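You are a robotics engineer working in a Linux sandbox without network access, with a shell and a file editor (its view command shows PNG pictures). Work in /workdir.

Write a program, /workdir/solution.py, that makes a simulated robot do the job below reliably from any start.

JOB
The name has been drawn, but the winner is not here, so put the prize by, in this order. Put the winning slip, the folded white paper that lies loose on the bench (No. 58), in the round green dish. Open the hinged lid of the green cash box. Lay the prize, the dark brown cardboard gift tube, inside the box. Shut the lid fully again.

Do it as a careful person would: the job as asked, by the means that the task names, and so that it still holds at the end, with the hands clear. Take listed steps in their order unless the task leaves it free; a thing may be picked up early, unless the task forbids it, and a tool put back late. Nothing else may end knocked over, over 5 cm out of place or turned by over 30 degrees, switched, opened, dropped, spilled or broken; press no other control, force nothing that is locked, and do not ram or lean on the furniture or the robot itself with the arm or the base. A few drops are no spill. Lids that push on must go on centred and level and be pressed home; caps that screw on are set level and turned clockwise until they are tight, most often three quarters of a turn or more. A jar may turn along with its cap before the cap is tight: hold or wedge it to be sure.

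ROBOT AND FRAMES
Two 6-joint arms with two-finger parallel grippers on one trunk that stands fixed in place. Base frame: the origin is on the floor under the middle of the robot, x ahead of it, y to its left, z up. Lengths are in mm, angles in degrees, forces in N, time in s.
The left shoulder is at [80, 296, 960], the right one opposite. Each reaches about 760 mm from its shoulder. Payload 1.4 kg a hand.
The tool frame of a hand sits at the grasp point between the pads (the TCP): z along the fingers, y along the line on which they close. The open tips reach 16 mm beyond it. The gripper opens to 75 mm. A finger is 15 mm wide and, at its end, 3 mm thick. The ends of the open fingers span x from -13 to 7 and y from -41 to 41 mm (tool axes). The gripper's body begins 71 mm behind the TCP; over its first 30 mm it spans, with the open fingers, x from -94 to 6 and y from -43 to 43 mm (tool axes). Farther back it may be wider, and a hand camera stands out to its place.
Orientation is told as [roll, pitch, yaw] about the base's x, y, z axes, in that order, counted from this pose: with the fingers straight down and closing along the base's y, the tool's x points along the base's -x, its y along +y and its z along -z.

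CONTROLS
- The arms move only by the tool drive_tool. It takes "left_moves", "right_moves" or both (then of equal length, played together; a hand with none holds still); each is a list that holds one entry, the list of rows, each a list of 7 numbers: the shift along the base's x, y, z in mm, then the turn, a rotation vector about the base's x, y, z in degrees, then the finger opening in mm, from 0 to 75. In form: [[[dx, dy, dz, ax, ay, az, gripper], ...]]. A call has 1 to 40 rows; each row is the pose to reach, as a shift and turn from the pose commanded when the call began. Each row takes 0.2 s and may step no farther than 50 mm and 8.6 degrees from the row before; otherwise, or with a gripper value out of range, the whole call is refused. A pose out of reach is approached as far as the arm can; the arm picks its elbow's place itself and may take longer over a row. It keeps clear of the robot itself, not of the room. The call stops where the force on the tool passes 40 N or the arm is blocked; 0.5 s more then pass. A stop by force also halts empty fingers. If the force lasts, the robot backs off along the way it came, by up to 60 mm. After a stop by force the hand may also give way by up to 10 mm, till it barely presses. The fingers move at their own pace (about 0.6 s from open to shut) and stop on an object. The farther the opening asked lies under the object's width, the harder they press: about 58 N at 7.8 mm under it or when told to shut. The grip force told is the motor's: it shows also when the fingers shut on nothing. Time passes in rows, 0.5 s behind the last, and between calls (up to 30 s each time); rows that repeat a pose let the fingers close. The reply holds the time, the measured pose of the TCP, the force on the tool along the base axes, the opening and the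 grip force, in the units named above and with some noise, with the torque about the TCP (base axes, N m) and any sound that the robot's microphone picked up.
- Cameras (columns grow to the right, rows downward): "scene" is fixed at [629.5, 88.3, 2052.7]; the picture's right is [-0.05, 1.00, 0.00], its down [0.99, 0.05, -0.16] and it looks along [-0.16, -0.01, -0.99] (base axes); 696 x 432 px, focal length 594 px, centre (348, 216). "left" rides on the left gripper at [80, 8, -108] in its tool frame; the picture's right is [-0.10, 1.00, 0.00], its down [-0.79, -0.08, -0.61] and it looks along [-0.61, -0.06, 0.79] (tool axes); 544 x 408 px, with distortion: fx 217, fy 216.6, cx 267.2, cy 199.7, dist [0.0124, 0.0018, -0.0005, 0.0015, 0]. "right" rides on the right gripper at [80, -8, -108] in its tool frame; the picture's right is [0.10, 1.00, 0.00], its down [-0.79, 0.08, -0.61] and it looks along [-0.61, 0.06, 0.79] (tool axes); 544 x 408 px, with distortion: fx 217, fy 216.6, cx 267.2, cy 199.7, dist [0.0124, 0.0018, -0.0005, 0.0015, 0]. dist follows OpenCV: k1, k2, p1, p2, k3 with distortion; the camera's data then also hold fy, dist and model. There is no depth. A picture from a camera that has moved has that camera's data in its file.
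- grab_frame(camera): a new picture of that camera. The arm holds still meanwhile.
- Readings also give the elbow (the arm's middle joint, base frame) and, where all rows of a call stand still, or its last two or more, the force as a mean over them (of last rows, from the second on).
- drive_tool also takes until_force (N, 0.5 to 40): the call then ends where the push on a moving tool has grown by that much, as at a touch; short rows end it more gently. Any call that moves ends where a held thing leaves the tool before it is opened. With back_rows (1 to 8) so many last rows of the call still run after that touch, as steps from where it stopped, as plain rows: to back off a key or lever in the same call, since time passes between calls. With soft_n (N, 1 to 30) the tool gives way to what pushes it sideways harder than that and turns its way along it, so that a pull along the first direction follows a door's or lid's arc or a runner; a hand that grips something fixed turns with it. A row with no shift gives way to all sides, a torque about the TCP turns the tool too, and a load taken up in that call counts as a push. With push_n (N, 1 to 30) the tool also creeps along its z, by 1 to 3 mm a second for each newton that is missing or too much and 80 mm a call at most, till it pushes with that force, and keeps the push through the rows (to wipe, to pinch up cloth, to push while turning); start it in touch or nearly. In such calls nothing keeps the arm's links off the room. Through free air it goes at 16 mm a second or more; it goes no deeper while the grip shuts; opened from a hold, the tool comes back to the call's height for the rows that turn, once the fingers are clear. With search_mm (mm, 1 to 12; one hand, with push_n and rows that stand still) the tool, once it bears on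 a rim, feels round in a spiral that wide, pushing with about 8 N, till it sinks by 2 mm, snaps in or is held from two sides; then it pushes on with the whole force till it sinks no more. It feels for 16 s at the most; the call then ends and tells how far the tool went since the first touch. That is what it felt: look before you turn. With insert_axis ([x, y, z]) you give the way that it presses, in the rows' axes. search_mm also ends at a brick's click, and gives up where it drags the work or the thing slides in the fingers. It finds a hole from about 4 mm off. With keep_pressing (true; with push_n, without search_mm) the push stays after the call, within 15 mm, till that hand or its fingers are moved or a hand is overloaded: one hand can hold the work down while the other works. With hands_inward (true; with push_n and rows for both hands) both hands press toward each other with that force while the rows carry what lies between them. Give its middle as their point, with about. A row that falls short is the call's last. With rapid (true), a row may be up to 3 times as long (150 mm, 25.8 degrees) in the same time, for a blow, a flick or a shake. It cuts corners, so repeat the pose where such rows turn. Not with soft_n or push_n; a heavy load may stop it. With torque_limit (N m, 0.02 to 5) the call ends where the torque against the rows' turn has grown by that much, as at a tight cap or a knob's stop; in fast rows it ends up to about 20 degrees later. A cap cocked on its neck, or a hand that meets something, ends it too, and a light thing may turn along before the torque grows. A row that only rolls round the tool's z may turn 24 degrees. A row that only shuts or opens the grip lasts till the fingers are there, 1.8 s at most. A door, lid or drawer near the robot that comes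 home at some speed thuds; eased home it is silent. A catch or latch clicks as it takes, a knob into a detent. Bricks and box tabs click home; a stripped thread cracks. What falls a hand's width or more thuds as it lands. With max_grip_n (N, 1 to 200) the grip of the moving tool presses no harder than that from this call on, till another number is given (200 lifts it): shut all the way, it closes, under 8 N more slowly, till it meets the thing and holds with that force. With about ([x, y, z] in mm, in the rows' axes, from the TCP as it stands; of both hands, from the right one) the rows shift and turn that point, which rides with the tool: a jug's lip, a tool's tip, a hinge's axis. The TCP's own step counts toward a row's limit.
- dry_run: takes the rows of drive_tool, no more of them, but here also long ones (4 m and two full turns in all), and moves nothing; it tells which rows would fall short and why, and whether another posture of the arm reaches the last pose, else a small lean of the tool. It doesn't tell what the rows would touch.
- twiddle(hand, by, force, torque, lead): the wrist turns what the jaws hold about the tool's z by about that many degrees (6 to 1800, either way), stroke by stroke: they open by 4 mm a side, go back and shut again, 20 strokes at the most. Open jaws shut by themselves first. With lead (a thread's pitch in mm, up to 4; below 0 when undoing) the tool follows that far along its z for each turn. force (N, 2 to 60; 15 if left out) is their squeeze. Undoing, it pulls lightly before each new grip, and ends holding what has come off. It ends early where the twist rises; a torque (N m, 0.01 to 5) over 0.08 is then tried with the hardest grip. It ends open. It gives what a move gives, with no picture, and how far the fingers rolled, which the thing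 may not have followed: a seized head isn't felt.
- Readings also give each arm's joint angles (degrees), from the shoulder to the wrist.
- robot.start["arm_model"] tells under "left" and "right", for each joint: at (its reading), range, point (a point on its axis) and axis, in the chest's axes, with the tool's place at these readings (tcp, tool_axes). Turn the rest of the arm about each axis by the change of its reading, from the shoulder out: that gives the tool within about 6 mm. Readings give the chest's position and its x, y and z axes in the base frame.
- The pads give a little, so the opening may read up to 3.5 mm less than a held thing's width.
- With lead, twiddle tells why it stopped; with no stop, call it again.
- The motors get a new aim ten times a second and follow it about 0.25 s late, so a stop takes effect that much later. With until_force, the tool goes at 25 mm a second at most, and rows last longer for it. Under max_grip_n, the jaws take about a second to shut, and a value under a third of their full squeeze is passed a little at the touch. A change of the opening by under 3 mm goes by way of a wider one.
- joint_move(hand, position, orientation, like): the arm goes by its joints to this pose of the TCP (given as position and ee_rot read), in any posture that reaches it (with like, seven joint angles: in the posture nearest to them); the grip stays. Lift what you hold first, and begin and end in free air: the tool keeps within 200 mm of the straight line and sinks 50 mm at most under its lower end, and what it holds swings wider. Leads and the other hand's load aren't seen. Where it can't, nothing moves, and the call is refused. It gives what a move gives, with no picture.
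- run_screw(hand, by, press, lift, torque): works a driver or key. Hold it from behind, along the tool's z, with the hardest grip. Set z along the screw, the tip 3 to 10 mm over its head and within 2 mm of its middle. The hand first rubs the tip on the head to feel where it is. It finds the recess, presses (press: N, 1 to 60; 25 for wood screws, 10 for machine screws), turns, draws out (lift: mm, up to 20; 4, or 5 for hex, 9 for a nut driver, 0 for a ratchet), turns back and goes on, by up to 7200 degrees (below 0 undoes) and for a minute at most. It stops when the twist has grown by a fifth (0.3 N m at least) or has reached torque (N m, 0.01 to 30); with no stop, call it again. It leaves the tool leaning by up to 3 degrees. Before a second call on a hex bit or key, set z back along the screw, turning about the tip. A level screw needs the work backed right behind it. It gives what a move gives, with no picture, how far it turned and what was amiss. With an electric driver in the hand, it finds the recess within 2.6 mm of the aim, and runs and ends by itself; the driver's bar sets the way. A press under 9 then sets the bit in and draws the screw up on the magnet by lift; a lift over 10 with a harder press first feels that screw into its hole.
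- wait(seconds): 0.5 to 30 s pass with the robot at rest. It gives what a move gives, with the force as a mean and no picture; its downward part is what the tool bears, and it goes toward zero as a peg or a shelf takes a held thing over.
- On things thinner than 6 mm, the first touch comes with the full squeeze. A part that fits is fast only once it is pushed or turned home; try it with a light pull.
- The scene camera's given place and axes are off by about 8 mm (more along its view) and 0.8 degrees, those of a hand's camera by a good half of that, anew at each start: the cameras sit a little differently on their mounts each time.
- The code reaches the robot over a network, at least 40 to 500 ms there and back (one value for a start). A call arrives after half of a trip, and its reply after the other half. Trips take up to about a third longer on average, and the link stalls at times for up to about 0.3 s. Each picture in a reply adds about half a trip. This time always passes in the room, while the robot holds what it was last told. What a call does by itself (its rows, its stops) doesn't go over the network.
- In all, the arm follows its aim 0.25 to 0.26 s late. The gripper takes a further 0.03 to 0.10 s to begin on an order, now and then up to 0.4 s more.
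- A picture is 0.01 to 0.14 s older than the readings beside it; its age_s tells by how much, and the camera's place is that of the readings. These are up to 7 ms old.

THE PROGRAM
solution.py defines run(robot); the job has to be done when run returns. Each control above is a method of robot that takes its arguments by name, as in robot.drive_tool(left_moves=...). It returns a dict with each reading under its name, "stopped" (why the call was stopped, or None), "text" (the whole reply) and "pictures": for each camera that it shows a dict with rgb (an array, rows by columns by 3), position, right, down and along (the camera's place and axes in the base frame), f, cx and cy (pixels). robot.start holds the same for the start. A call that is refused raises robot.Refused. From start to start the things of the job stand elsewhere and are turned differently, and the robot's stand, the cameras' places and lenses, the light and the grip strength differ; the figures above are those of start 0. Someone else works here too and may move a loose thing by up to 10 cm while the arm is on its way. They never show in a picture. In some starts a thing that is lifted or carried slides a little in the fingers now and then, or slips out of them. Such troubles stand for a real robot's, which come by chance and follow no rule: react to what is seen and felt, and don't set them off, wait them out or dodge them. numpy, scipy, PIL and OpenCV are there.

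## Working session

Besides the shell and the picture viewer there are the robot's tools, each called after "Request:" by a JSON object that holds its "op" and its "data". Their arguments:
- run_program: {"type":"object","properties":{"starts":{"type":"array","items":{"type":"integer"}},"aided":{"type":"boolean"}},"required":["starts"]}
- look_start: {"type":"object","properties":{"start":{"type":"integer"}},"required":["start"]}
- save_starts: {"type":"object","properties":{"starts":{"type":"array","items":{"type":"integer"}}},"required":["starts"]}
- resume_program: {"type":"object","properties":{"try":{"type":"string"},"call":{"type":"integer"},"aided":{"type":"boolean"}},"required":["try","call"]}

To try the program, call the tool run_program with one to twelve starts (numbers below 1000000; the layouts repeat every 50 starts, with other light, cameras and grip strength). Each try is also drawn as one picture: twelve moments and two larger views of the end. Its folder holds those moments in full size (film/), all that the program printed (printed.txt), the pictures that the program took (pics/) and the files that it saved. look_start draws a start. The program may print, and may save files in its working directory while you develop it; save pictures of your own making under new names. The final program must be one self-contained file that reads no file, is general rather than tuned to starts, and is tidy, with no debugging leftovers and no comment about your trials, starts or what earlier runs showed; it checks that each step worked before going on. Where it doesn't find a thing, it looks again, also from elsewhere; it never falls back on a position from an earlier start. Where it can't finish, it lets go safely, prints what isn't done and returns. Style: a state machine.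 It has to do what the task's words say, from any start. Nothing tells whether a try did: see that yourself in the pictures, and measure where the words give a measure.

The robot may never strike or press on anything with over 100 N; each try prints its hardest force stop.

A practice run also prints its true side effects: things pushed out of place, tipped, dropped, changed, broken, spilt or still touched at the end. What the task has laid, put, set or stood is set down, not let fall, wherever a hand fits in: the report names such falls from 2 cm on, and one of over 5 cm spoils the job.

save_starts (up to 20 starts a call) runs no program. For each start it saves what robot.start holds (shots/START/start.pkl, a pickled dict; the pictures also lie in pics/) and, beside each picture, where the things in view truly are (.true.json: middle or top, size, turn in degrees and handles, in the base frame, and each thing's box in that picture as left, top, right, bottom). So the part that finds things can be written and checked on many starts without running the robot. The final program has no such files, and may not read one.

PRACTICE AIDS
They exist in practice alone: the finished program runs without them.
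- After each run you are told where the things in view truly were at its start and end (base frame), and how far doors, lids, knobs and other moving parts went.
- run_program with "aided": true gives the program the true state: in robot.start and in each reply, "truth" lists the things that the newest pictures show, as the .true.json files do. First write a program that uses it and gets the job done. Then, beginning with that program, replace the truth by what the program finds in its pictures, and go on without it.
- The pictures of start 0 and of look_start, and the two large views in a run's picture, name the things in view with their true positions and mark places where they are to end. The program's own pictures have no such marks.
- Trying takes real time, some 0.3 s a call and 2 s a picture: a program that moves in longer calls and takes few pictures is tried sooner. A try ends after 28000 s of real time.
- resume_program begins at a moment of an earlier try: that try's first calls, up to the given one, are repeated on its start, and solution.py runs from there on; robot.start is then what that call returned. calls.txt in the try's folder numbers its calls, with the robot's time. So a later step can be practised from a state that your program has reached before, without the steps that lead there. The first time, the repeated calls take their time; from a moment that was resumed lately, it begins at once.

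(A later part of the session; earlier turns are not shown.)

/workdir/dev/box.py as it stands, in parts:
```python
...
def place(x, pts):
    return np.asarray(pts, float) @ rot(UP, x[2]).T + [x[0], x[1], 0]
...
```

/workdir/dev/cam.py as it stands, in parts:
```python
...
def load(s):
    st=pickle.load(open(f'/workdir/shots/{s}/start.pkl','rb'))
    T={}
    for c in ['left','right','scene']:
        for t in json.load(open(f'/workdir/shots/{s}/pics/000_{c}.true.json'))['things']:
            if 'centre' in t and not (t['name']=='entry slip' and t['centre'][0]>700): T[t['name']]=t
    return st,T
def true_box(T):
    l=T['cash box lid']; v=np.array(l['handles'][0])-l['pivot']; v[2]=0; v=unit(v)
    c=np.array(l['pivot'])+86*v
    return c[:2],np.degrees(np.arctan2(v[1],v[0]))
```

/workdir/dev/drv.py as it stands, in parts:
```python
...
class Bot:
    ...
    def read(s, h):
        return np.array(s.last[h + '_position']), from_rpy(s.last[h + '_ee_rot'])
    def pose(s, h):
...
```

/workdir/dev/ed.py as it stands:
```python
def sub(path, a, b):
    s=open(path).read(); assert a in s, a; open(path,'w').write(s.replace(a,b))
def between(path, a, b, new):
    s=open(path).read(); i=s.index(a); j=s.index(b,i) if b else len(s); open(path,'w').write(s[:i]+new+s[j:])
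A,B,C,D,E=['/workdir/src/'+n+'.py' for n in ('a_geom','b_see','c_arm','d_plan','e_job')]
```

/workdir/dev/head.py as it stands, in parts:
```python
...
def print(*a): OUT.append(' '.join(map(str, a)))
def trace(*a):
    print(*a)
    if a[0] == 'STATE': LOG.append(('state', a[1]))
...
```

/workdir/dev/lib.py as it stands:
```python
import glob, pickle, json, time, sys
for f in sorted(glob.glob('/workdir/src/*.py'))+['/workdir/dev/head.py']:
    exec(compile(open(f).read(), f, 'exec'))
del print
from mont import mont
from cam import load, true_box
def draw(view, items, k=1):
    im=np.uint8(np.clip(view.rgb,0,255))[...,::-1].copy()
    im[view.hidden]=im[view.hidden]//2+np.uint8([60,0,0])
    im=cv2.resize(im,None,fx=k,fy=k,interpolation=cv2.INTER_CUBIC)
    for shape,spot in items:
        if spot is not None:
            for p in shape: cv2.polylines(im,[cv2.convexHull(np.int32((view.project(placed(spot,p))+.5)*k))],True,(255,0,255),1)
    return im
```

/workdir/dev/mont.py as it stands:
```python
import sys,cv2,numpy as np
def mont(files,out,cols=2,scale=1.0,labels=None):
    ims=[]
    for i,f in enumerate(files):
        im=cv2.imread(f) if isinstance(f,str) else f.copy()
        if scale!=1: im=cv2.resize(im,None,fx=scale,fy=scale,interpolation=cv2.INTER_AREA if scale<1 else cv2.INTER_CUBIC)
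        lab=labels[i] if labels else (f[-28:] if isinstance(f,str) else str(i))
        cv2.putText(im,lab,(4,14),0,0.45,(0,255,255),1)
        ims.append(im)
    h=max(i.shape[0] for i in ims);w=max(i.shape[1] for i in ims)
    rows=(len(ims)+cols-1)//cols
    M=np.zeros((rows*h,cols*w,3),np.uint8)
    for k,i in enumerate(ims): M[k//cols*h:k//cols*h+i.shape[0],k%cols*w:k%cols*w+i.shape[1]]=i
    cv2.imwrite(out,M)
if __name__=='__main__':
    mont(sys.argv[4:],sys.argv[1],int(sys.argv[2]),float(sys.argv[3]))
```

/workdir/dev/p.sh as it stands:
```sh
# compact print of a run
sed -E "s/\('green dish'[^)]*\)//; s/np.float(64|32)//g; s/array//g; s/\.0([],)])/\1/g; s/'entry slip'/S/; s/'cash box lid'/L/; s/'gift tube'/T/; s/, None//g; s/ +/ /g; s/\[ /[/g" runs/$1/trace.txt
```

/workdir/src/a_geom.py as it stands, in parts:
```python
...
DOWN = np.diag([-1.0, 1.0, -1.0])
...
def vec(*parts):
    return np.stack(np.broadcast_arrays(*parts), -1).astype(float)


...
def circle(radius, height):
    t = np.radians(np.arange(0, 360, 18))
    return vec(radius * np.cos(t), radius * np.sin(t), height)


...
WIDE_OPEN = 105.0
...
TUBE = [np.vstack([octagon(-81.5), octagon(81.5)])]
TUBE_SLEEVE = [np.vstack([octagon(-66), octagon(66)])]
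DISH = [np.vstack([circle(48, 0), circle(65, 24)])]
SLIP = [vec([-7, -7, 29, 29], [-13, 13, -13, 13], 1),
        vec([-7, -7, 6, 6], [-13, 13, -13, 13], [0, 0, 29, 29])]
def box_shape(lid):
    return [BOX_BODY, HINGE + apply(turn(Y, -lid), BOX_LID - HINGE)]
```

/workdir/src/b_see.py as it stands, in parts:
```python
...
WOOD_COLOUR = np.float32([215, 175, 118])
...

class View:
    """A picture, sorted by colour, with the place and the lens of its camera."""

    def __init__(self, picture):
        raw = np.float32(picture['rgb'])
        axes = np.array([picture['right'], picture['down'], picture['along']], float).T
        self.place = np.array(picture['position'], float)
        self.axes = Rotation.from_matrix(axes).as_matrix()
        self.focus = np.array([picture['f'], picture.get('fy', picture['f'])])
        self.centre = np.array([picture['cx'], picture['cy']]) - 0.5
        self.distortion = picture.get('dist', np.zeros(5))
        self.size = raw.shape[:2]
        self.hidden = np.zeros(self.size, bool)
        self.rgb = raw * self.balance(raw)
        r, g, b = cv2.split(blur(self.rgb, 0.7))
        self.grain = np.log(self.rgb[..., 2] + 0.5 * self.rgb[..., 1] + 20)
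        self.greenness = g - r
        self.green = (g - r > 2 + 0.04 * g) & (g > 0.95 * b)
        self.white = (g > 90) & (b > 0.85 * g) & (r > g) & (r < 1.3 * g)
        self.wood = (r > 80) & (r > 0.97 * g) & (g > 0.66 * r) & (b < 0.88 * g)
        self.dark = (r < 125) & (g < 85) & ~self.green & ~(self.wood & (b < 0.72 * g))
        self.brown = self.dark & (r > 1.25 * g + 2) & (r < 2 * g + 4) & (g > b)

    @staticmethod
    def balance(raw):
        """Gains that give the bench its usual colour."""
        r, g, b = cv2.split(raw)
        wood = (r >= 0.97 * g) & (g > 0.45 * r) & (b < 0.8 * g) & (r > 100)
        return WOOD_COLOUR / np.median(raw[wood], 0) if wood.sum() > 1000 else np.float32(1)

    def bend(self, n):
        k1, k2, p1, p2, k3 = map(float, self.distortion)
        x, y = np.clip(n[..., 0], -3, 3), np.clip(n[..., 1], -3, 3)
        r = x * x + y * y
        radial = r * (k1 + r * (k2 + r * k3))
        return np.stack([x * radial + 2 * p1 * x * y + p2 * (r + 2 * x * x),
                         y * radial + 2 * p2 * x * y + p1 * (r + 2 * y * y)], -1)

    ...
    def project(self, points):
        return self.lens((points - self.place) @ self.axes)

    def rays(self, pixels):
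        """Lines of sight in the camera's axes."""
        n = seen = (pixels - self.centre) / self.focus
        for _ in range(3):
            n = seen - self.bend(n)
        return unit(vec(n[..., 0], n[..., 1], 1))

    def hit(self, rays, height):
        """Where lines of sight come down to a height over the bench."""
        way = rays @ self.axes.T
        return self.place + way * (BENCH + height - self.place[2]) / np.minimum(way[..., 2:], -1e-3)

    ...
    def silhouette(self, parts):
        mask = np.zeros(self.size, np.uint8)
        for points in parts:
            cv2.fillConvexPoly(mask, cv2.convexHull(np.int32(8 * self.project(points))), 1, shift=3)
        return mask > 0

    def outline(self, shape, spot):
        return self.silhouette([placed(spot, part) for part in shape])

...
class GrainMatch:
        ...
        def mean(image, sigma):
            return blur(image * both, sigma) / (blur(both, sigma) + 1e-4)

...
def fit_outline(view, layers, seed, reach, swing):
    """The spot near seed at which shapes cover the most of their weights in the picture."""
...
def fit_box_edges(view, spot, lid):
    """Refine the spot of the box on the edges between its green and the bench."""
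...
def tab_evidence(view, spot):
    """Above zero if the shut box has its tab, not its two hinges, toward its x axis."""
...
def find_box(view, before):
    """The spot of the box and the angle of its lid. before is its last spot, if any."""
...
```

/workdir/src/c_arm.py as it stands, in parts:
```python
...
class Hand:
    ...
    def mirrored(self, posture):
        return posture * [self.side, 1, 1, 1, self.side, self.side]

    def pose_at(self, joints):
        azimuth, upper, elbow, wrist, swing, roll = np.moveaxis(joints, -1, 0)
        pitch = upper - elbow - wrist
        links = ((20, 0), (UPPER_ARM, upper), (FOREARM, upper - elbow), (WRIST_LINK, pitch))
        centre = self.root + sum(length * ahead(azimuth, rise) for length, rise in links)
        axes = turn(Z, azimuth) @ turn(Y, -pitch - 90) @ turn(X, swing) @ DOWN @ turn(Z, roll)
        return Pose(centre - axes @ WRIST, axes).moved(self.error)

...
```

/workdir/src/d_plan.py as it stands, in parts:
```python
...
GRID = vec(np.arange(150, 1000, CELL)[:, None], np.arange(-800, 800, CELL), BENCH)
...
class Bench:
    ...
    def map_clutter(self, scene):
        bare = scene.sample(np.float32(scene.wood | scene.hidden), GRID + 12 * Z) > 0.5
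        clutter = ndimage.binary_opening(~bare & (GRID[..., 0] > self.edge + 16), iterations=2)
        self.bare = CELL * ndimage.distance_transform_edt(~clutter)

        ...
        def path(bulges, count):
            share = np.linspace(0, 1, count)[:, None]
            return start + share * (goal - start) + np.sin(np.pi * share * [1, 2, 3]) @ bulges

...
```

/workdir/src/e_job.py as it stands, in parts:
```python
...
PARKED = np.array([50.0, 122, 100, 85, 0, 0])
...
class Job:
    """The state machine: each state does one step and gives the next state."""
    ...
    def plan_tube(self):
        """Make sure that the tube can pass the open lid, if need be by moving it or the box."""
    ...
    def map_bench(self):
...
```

View /workdir/runs/008_start2/film.png

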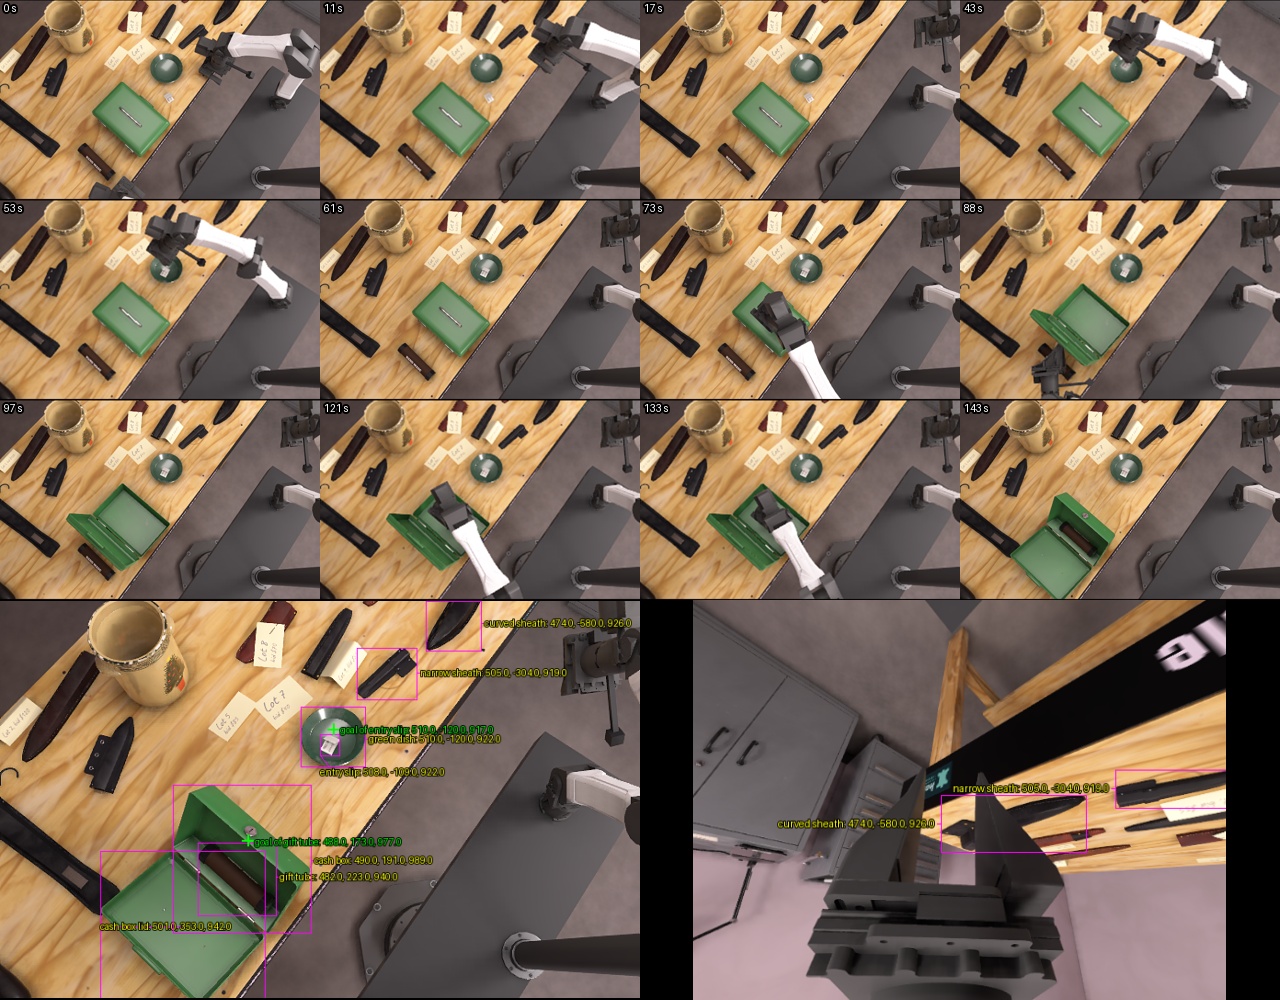

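```bash
cd /workdir && cat runs/008_start2/pics/067_scene.json; echo; for s in 14 16 17 18 39; do echo $s $(ls runs/008_start$s/pics | grep png | sed 's/.png//; s/_scene/s/; s/_left/l/; s/_right/r/' | head -45| tr '\n' ' '); done
cat >> dev/lib.py <<'EOF'
def pic(path):
    d=json.load(open(path.replace('.png','.json'))); d['rgb']=cv2.imread(path)[...,::-1]; return d
def masks(v):
    m=np.zeros(v.size+(3,),np.uint8)+np.uint8([160,0,160]); m[v.wood]=(90,170,220); m[v.dark]=(30,30,30); m[v.brown]=(0,50,130); m[v.green]=(0,180,0); m[v.white]=255
    m[v.hidden]=m[v.hidden]//2+np.uint8([100,0,0]); return m
EOF
cat > dev/t13.py <<'EOF'
from lib import *
L=[];N=[]
for f in sys.argv[1:]:
    r,n=f.split('/'); p=glob.glob(f'runs/{r}/pics/{n}*.png')[0]; v=View(pic(p)); L+=[cv2.imread(p),masks(v)]; N+=[f,'']
mont(L,'dev/m1.png',4,0.62,N)
EOF
python dev/t13.py 008_start2/067 008_start2/053 008_start17/01?_s 008_start18/0[01][1-9]_s 008_start39/01?_s 008_start16/01?_s 008_start14/0[01][1-9]_s 008_start2/066
```

```text
{"position": [264.1, 248.8, 1965.5], "right": [-0.7956, -0.6058, 0.0], "down": [-0.5839, 0.7668, -0.2667], "along": [0.1616, -0.2122, -0.9638], "f": 593.5, "cx": 348.0, "cy": 216.0, "age_s": 0.125}
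14 000l 000r 000s 002l 006r 009s 012r 019r 022r 030r 033s 036l 037s 050s 053l 060l 063l 064s 072l 075s 078l 079s 091s
16 000l 000r 000s 003l 008r 011s 014r 018s 021r 028r 031r 039r 044s 047l 054l 057l 065l 068s 071l 072s 082s 085l 086s 095s 098l 099s 109s 111l 118l 122s 124l 131l 133l 134s 141l 144s 146l 147s 156s 158l 159s 162s 164l 165s 168s
17 000l 000r 000s 003l 008r 011s 014r 018s 021r 025s 028r 032s 035r 039s 042r 046s 049r 053s 056r 060s 063r 070r 072r 080r 084s 085s 086s 087s 088s
18 000l 000r 000s 002l 007r 010s 013l 016s 019l 022s 025l 028s 031l 034s 037l 042r 045s 048l 051s 053l 056s 058l 061s 063l 066s 068l 071s 073l 076s 078l 081s 083l
39 000l 000r 000s 002l 007r 010s 013r 020r 023r 031r 034s 037l 038s 050s 053l 054s 066s 069l 070s 080s 083l 084s 096s 098l 100s 110s 113l 114s 125s 127l 128s 138s 140l 141s 152s 154l 155s 165s 167r 171l 172s 183s 185l 186s 195s
```

View /workdir/dev/m1.png

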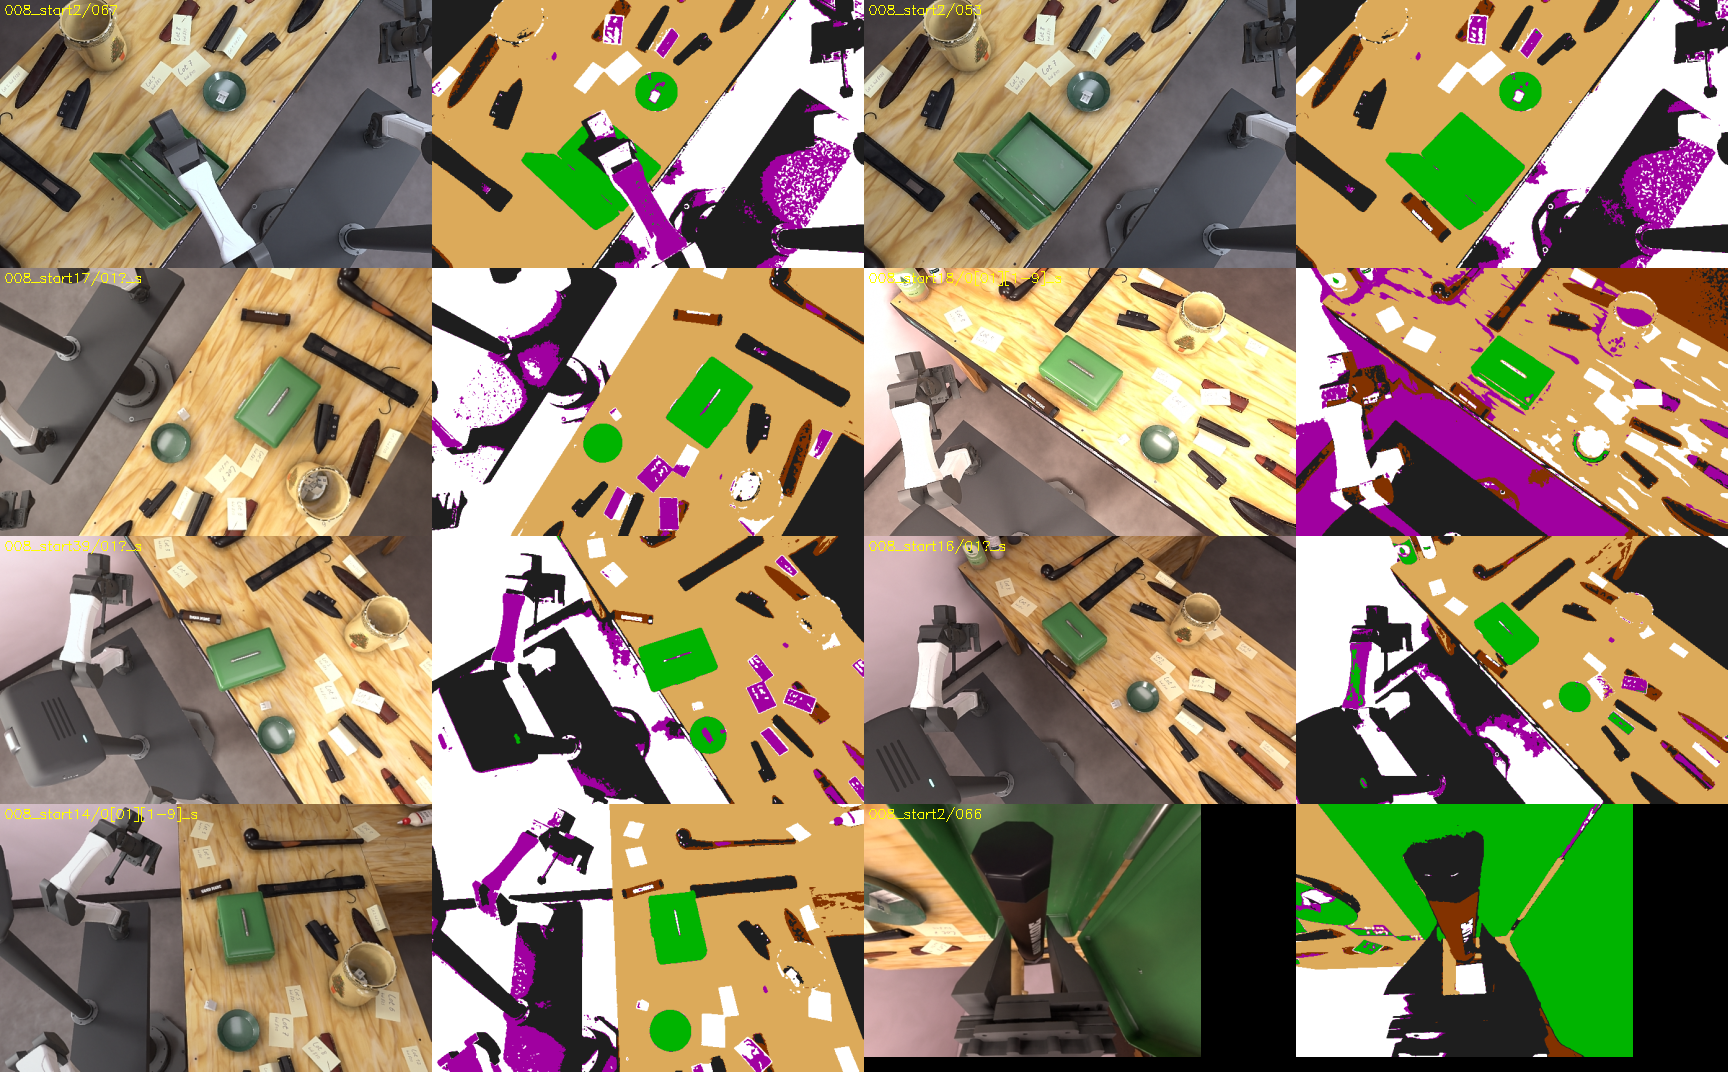

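```bash
cd /workdir && cat > dev/t14.py <<'EOF'
import lib; from lib import *
lib.trace=lambda *a:0
np.set_printoptions(precision=2,suppress=True,linewidth=220)
rows=[]
for s in range(50):
    st,T=load(s); v=View(st['pictures']['scene']); c,a=true_box(T); b,_=find_box(v,None); v.place[:2]-=b[:2]-c
    raw=np.float32(st['pictures']['scene']['rgb'])
    ds=vec(*T['green dish']['centre'][:2],0); ts=vec(*T['gift tube']['centre'][:2],T['gift tube']['yaw'])
    r,g,bb=cv2.split(raw)
    wood=(r >= 0.97 * g) & (g > 0.45 * r) & (bb < 0.8 * g) & (r > 100)
    dish=v.outline(DISH,ds)&~v.outline([circle(45,10)],ds)&(g>r*.95); box=v.outline(box_shape(0),vec(*c,a))
    tube=v.outline(TUBE_SLEEVE,ts)&(g<90); plat=v.silhouette([vec([0,0,120,120],[-200,200,-200,200],890)])
    m=[np.median(raw[k],0) if k.sum()>20 else np.full(3,np.nan) for k in (wood,dish,box,tube,plat)]
    rows.append(m)
    if s%2==0 or m[0][0]>245: print(s,*[x.round().astype(int) if np.isfinite(x[0]) else '-' for x in m], (r[wood]>=253).mean().round(2))
R=np.array(rows)
for i,n in enumerate('wood dish box tube plat'.split()):
    a=np.log(R[:,i,[0,2]]/R[:,i,1:2]); w=np.log(R[:,0,[0,2]]/R[:,0,1:2]); ok=R[:,0,0]<245
    print(n,'mean',np.nanmean(a,0),'sd',np.nanstd(a,0),'min',np.nanmin(a,0),'max',np.nanmax(a,0),'| rel wood sd',np.nanstd((a-w)[ok],0))
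EOF
cd dev && python t14.py; cd ..
```

```text
0 [200 153  95] [60 74 57] [ 92 124  84] [59 37 28] [82 76 75] 0.0
2 [188 159 109] [59 83 72] [107 151 120] [58 42 36] [73 76 84] 0.0
4 [209 159 102] [58 74 58] [ 99 129  90] [53 32 25] [77 70 72] 0.05
6 [211 161 109] [64 82 70] [127 151 125] [58 40 34] [80 74 81] 0.01
8 [201 158 105] [68 85 74] [ 74 116  73] [57 46 42] [64 61 66] 0.0
10 [207 162 111] [70 86 75] [ 83 128  83] [56 36 31] [82 79 86] 0.0
12 [203 156  99] [63 77 63] [119 145 110] [63 41 31] [82 77 78] 0.0
14 [175 139  90] [66 83 69] [ 65 108  63] [48 37 32] [67 66 68] 0.0
16 [209 160 101] [64 77 62] [ 71 113  64] [62 42 33] [68 62 64] 0.02
18 [255 241 153] [115 130 102] [134 191 112] [100  65  48] [116 105 102] 0.73
20 [205 167 111] [71 95 79] [ 98 145  98] [71 50 42] [80 79 84] 0.02
22 [219 165 108] [76 95 80] [106 144  99] [62 38 30] [82 74 78] 0.13
24 [203 159 104] [70 87 72] [ 97 142  93] [61 41 33] [86 82 86] 0.0
26 [216 170 105] [73 87 68] [ 88 130  77] [58 38 28] [89 84 80] 0.0
28 [195 154 107] [63 81 73] [ 85 123  88] [50 33 28] [79 77 85] 0.0
30 [219 172 110] [ 85 101  82] [103 147  92] [62 56 54] [81 75 76] 0.01
31 [249 194 128] [ 87 107  85] [151 181 141] [85 54 42] [113 104 106] 0.42
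32 [198 140  86] [67 75 60] [107 127  88] [61 35 26] [85 73 71] 0.02
34 [251 189 119] [ 98 111  89] [109 159  92] [81 50 38] [95 82 81] 0.47
36 [250 183 119] [ 90 102  81] [129 152 107] [90 54 40] [97 83 82] 0.42
38 [213 167 107] [68 89 70] [ 95 135  91] [65 44 35] [81 77 78] 0.04
40 [211 163 106] [64 81 66] [113 143 108] [62 39 31] [82 76 80] 0.05
42 [205 157 100] [68 84 66] [ 82 125  76] [59 37 29] [76 71 73] 0.0
44 [194 148  92] [64 82 65] [ 97 128  88] [55 34 25] [75 69 70] 0.0
46 [206 156 100] [67 83 68] [ 83 119  76] [65 41 32] [67 62 65] 0.01
47 [252 154  85] [69 69 44] [126 132  73] [72 32 18] [109  75  64] 0.49
48 [220 171 110] [68 86 70] [ 97 140  92] [60 39 31] [87 82 83] 0.0
wood mean [ 0.26 -0.44] sd [0.06 0.04] min [ 0.06 -0.59] max [ 0.49 -0.36] | rel wood sd [0. 0.]
dish mean [-0.21 -0.21] sd [0.05 0.05] min [-0.34 -0.45] max [ 0.  -0.1] | rel wood sd [0.03 0.02]
box mean [-0.32 -0.4 ] sd [0.09 0.1 ] min [-0.51 -0.59] max [-0.05 -0.19] | rel wood sd [0.07 0.08]
tube mean [ 0.43 -0.24] sd [0.1  0.08] min [ 0.1  -0.58] max [ 0.81 -0.04] | rel wood sd [0.06 0.04]
plat mean [0.08 0.02] sd [0.06 0.05] min [-0.04 -0.16] max [0.37 0.1 ] | rel wood sd [0.01 0.01]
```

```bash
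cd /workdir && python - <<'EOF'
import sys; sys.path.insert(0,'/workdir/dev')
from ed import *
sub(B,"self.rgb = raw * self.balance(raw)","self.rgb = balanced(raw)")
between(B,"    @staticmethod\n    def balance","    def bend","")
sub(B,"class View:",'''def balanced(raw):
    """The picture with the bench in its usual colour, allowing for channels that are clipped."""
    r, g, b = cv2.split(raw)
    wood = (r >= 0.97 * g) & (g > 0.5 * r) & (b < 0.8 * g) & (b > 0.4 * g) & (r > 100)
    sound = wood & (r < 248)
    if sound.sum() < 500:
        return raw
    colour = np.median(raw[sound] / g[sound, None], 0) * np.median(g[wood])
    colour[2] = np.median(b[wood])
    rgb = raw * WOOD_COLOUR / colour
    for channel in (1, 0):
        clipped = raw[..., channel] > 245
        rgb[clipped, channel] = np.maximum(rgb[clipped, channel], 1.02 * rgb[clipped, channel + 1])
    return rgb


class View:''')
sub(B,"(b > 0.85 * g) & (r > g) & (r < 1.3 * g)","(b > 0.85 * g) & (r < 1.3 * g) & ~self.green")
EOF
cat > dev/t15.py <<'EOF'
import lib; from lib import *
lib.trace=lambda *a:0
np.set_printoptions(precision=2,suppress=True,linewidth=220)
R=[]
for s in range(50):
    st,T=load(s); v=View(st['pictures']['scene']); plat=v.silhouette([vec([0,0,120,120],[-200,200,-200,200],890)])
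    m=np.median(v.rgb[plat],0); R.append(m/m[1])
R=np.array(R); print(np.nanmean(R,0),np.nanstd(R,0),R[[18,31,34,36,47,2]])
EOF
python dev/t15.py; python dev/t13.py 008_start18/010 008_start17/014 008_start16/014 008_start17/080 008_start16/047 008_start16/065 008_start14/072 008_start18/042  008_start2/056 008_start2/063
```

```text
[1.02 1.   1.07] [0.01 0.   0.02] [[1.05 1.   1.05]
 [1.   1.   1.03]
 [1.   1.   1.06]
 [1.01 1.   1.02]
 [1.03 1.   1.04]
 [1.   1.   1.1 ]]
```

View /workdir/dev/m1.png

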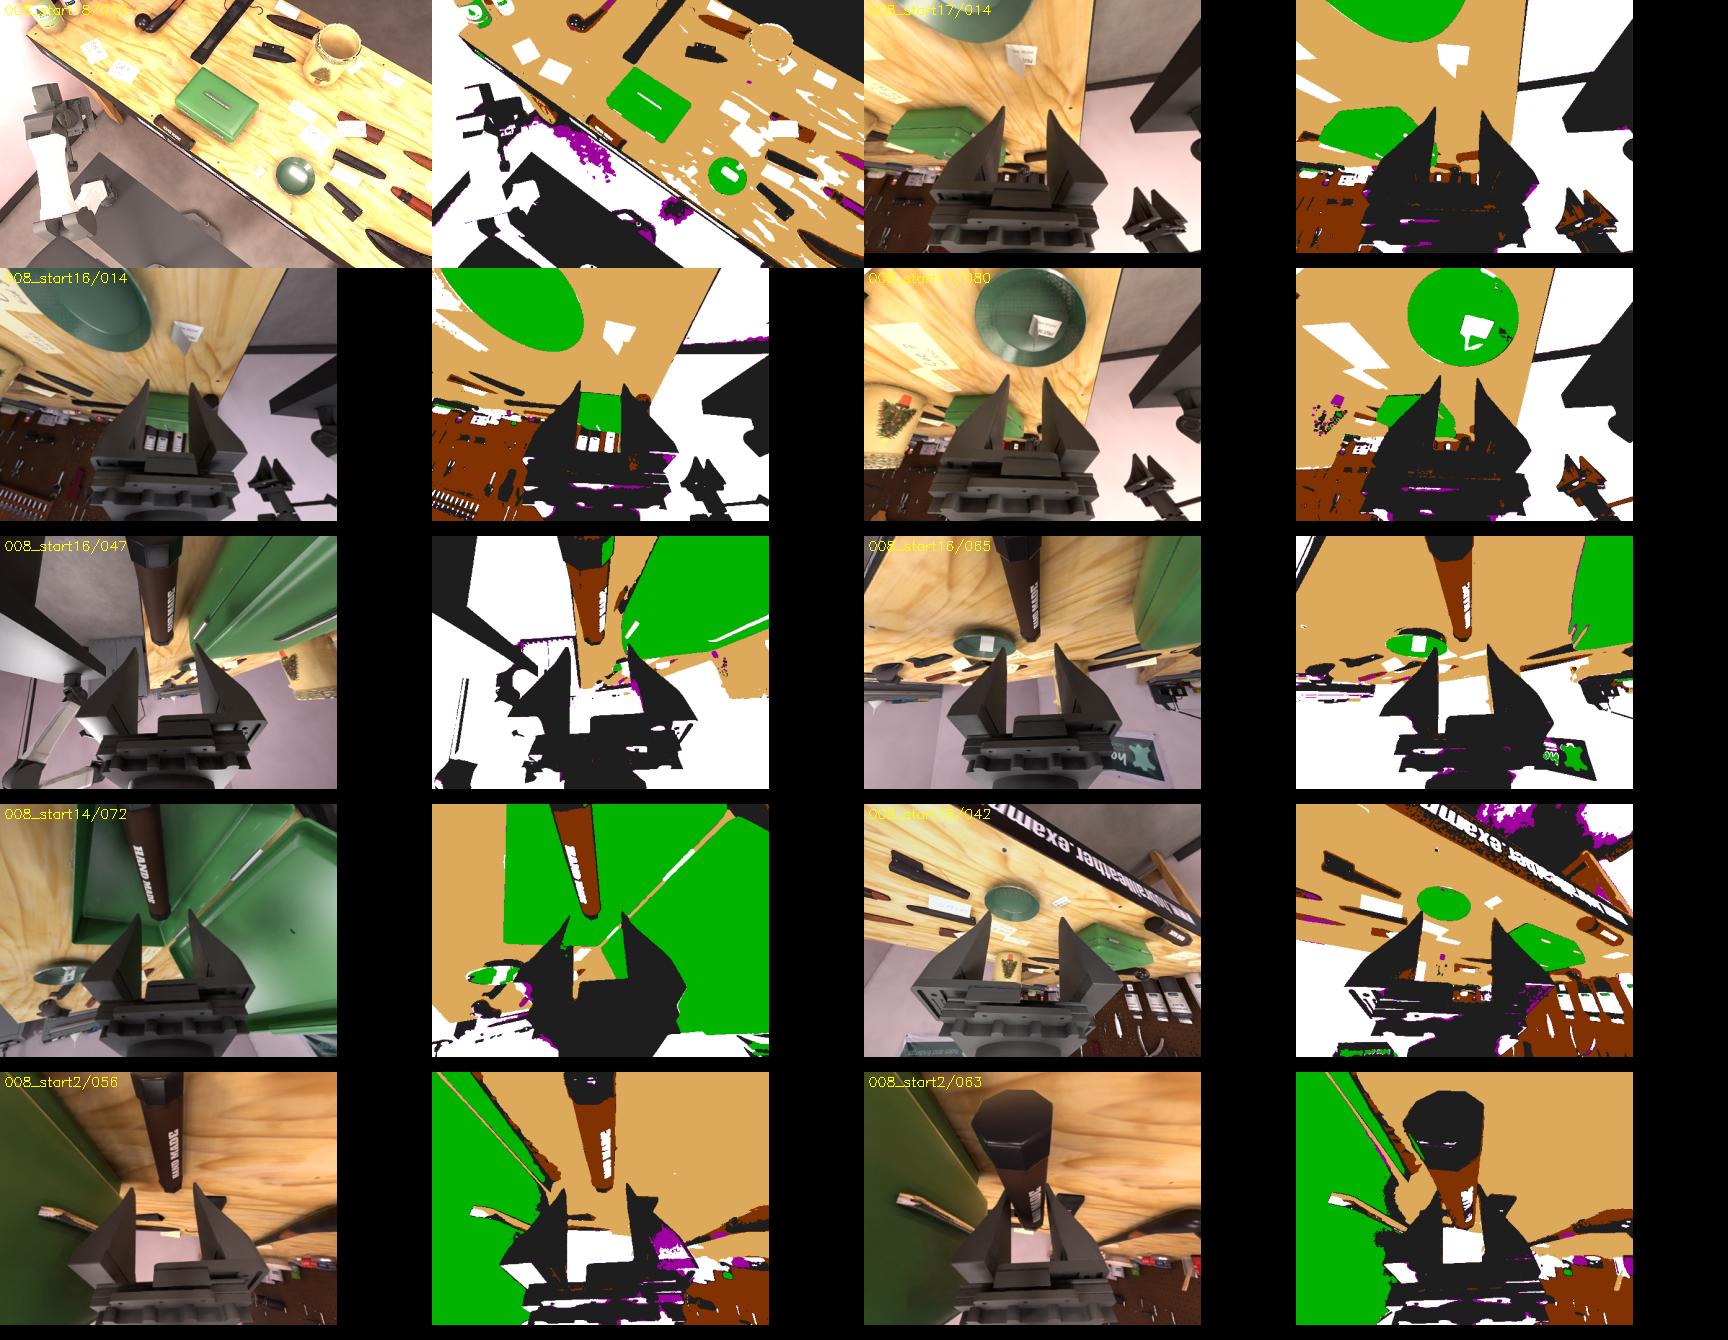

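```bash
cd /workdir && python - <<'EOF'
import sys; sys.path.insert(0,'/workdir/dev')
from ed import *
between(B,"def find_box",None,'''def find_box(view, before):
    """The spot of the box and the angle of its lid. before is its last spot, if any."""
    green = ndimage.binary_fill_holes(view.green)
    weight = np.float32(np.where(green, 1, np.where(view.wood, -1, -0.5)) * ~view.hidden)
    if before is None:
        inmost = np.unravel_index(ndimage.distance_transform_edt(green).argmax(), view.size)
        seed = view.hit(view.rays(np.array(inmost[::-1])), 60) * [1, 1, 0]
        fits = {0.0: fit_outline(view, [(weight, box_shape(0))], seed, 80, 90)}
    else:
        fits = {lid: fit_outline(view, [(weight, box_shape(lid))], before, 130, 45) for lid in (0.0, WIDE_OPEN)}
    lid = max(fits, key=lambda angle: fits[angle][1])
    covered = green[view.outline(box_shape(lid), fits[lid][0]) & ~view.hidden]
    trace('   lid fits', fits, covered.mean().round(2))  #DEV
    if covered.sum() < 0.7 * len(covered) + 200:
        return None, lid
    spot = fit_box_edges(view, fits[lid][0], lid)
    if before is None:
        trace('   tab evidence', tab_evidence(view, spot))  #DEV
        spot[2] += 0 if tab_evidence(view, spot) > 0 else 180
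    return spot, lid
''')
EOF
cat > dev/t16.py <<'EOF'
import lib; from lib import *
class Fake: pass
run=sys.argv[1]; r=Fake(); r.start=dict(load(int(run.split('start')[1])%50)[0]); r.start['pictures']={c:pic(f'runs/{run}/pics/000_{c}.png') for c in ('left','right','scene')}
j=Job(r); L=[]
for h in j.hands:
    p=h.pose_at(h.mirrored(PARKED)); h.reply={h.name+'_position':p.at,h.name+'_ee_rot':Rotation.from_matrix(p.axes@DOWN).as_euler('xyz',degrees=True),h.name+'_opening':50}
for k,n in enumerate(sys.argv[2:]):
    r.grab_frame=lambda camera:{'pictures':{'scene':pic(f'runs/{run}/pics/{n[:3]}_scene.png')}}
    j.slip_in_dish=k>0
    try:
        j.map_bench()
        if n.endswith('p'): print(j.plan_tube().__name__)
    except Exception as e: print(repr(e))
    im=draw(j.scene,[({'box':box_shape(j.bench.lid),'dish':DISH,'tube':TUBE,'slip':SLIP}[a],b) for a,b in j.spots.items()])
    for u,v in j.scene.project(GRID[j.bench.bare==0]+12*Z).astype(int): cv2.circle(im,(u,v),0,(0,0,255))
    cv2.imwrite(f'/tmp/{run}_{k}.png',im)
EOF
F='s/np.float(64|32)//g; s/array//g; s/ +/ /g; s/\.0([],) ])/\1/g'; python dev/t16.py 008_start39 010 050 | sed -E "$F"; python dev/t16.py 008_start17 011 084p | sed -E "$F" | awk '/plan/{if(n++%11)next}1';  python dev/t16.py 008_start16 011 168 | sed -E "$F"; python dev/mont.py dev/m1.png 2 1 /tmp/008_start39_1.png /tmp/008_start17_1.png /tmp/008_start16_[01].png
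```

```text
 lid fits {0.0: (([449.1, 31.4, 75.5]), (8292.5))} 0.98
 tab evidence -0.10197962556954959
 rated [(0.94, [392, -245, -6])]
 rated [(1.48, [408, 272, -37]), (1.05, [723, 498, 177])]
 rated [(0.97, [435, -146, 160]), (0.12, [418, 270, -39])]
 spots {'box': ([450.9, 31.8, 255.4]), 'dish': ([ 391.9, -244.7, -6.2]), 'tube': ([407.7, 271.7, -37.1]), 'slip': ([ 435.5, -146.4, 159.8])} 0.0
 lid fits {0.0: (([449. , 40.5, 252.6]), (8287)), 105.0: (([449. , 32.2, 255.4]), (14222))} 0.98
 rated [(0.94, [392, -244, -25])]
 rated [(1.07, [724, 499, 177]), (0.54, [318, 359, -51])]
 spots {'box': ([449.4, 32.6, 255.1]), 'dish': ([ 391.9, -244. , -25.5]), 'tube': ([723.8, 498.8, 176.7])} 105.0
 lid fits {0.0: (([657.4, 223.8, -4.9]), (10668.5))} 0.98
 tab evidence 2.5823416006936855
 rated [(0.93, [439, -67, 104])]
 rated [(1.59, [484, 452, 23])]
 rated [(0.98, [410, 38, -23]), (0.75, [566, -343, -20]), (0.21, [563, 156, 59])]
 spots {'box': ([658. , 224.1, -5. ]), 'dish': ([439.1, -67.2, 103.8]), 'tube': ([483.6, 451.9, 23.2]), 'slip': ([410.1, 38.5, -22.8])} 0.0
 lid fits {0.0: (([657.7, 224.3, -4.9]), (10671)), 105.0: (([718.7, 221.1, -2.8]), (6265))} 0.99
 rated [(0.94, [436, -64, -166])]
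 rated [(1.6, [481, 452, 22])]
 spots {'box': ([658. , 224.1, -4.9]), 'dish': ([ 435.8, -64.5, -165.8]), 'tube': ([481.2, 451.8, 22.4])} 0.0
 plan ['left', (0, 0)] [ 36. -7. 0. 0. 0. 3.9 0. -27.8 12.2 5.9 -10.1 0.6] -20.1 -17.0
 plan ['left', (0, 180)] [-41.9 14.9 34.5 -93.5 89.8 -0.7 0. 9.4 27.9 -69.3 -22.6 -5.9] -18.7 -9.2
 plan ['left', (0, 0)] [ 21.7 0.3 0. 0. 0. 1.5 0. -14.9 16.2 -84.9 22.7 -5.6] -5.6 0.0
 plan ['left', (180, 0)] [ 13. -5.5 -44.6 50.8 89.1 9.2 0. -19.1 14.3 -88.5 20.8 0.4] -6.4 -2.3
 plan ['left', (0, 0)] [ 18.1 3.9 0. 0. 0. -2. 0. -6.4 3.3 -88.4 19.5 -2.5] 9.3 12.3
slide_box
 lid fits {0.0: (([553.3, 266.4, -2.5]), (5679.5))} 0.97
 tab evidence 0.7137063428958894
 rated [(0.93, [570, -126, 45])]
 rated [(1.32, [411, 215, 99]), (0.86, [757, 579, 171])]
 rated [(0.96, [465, -72, -16]), (0.39, [781, -625, 99]), (0.37, [641, -91, -178])]
 spots {'box': ([553.5, 266.8, -2.1]), 'dish': ([ 570.3, -126.4, 45.2]), 'tube': ([411.4, 214.7, 99.5]), 'slip': ([464.7, -71.8, -16.1])} 0.0
 lid fits {0.0: (([462.9, 264.2, -5.8]), (5936.5)), 105.0: (([473.7, 268.6, 1.1]), (4928.5))} 0.98
 rated [(0.92, [571, -126, -91])]
 rated []
 route left [20. 20.] ((0), (19.999999999999915)) [-11.1 7.6 -0.7 -13.6 -1.4 -5.3]
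AttributeError("'Fake' object has no attribute 'drive_tool'")
```

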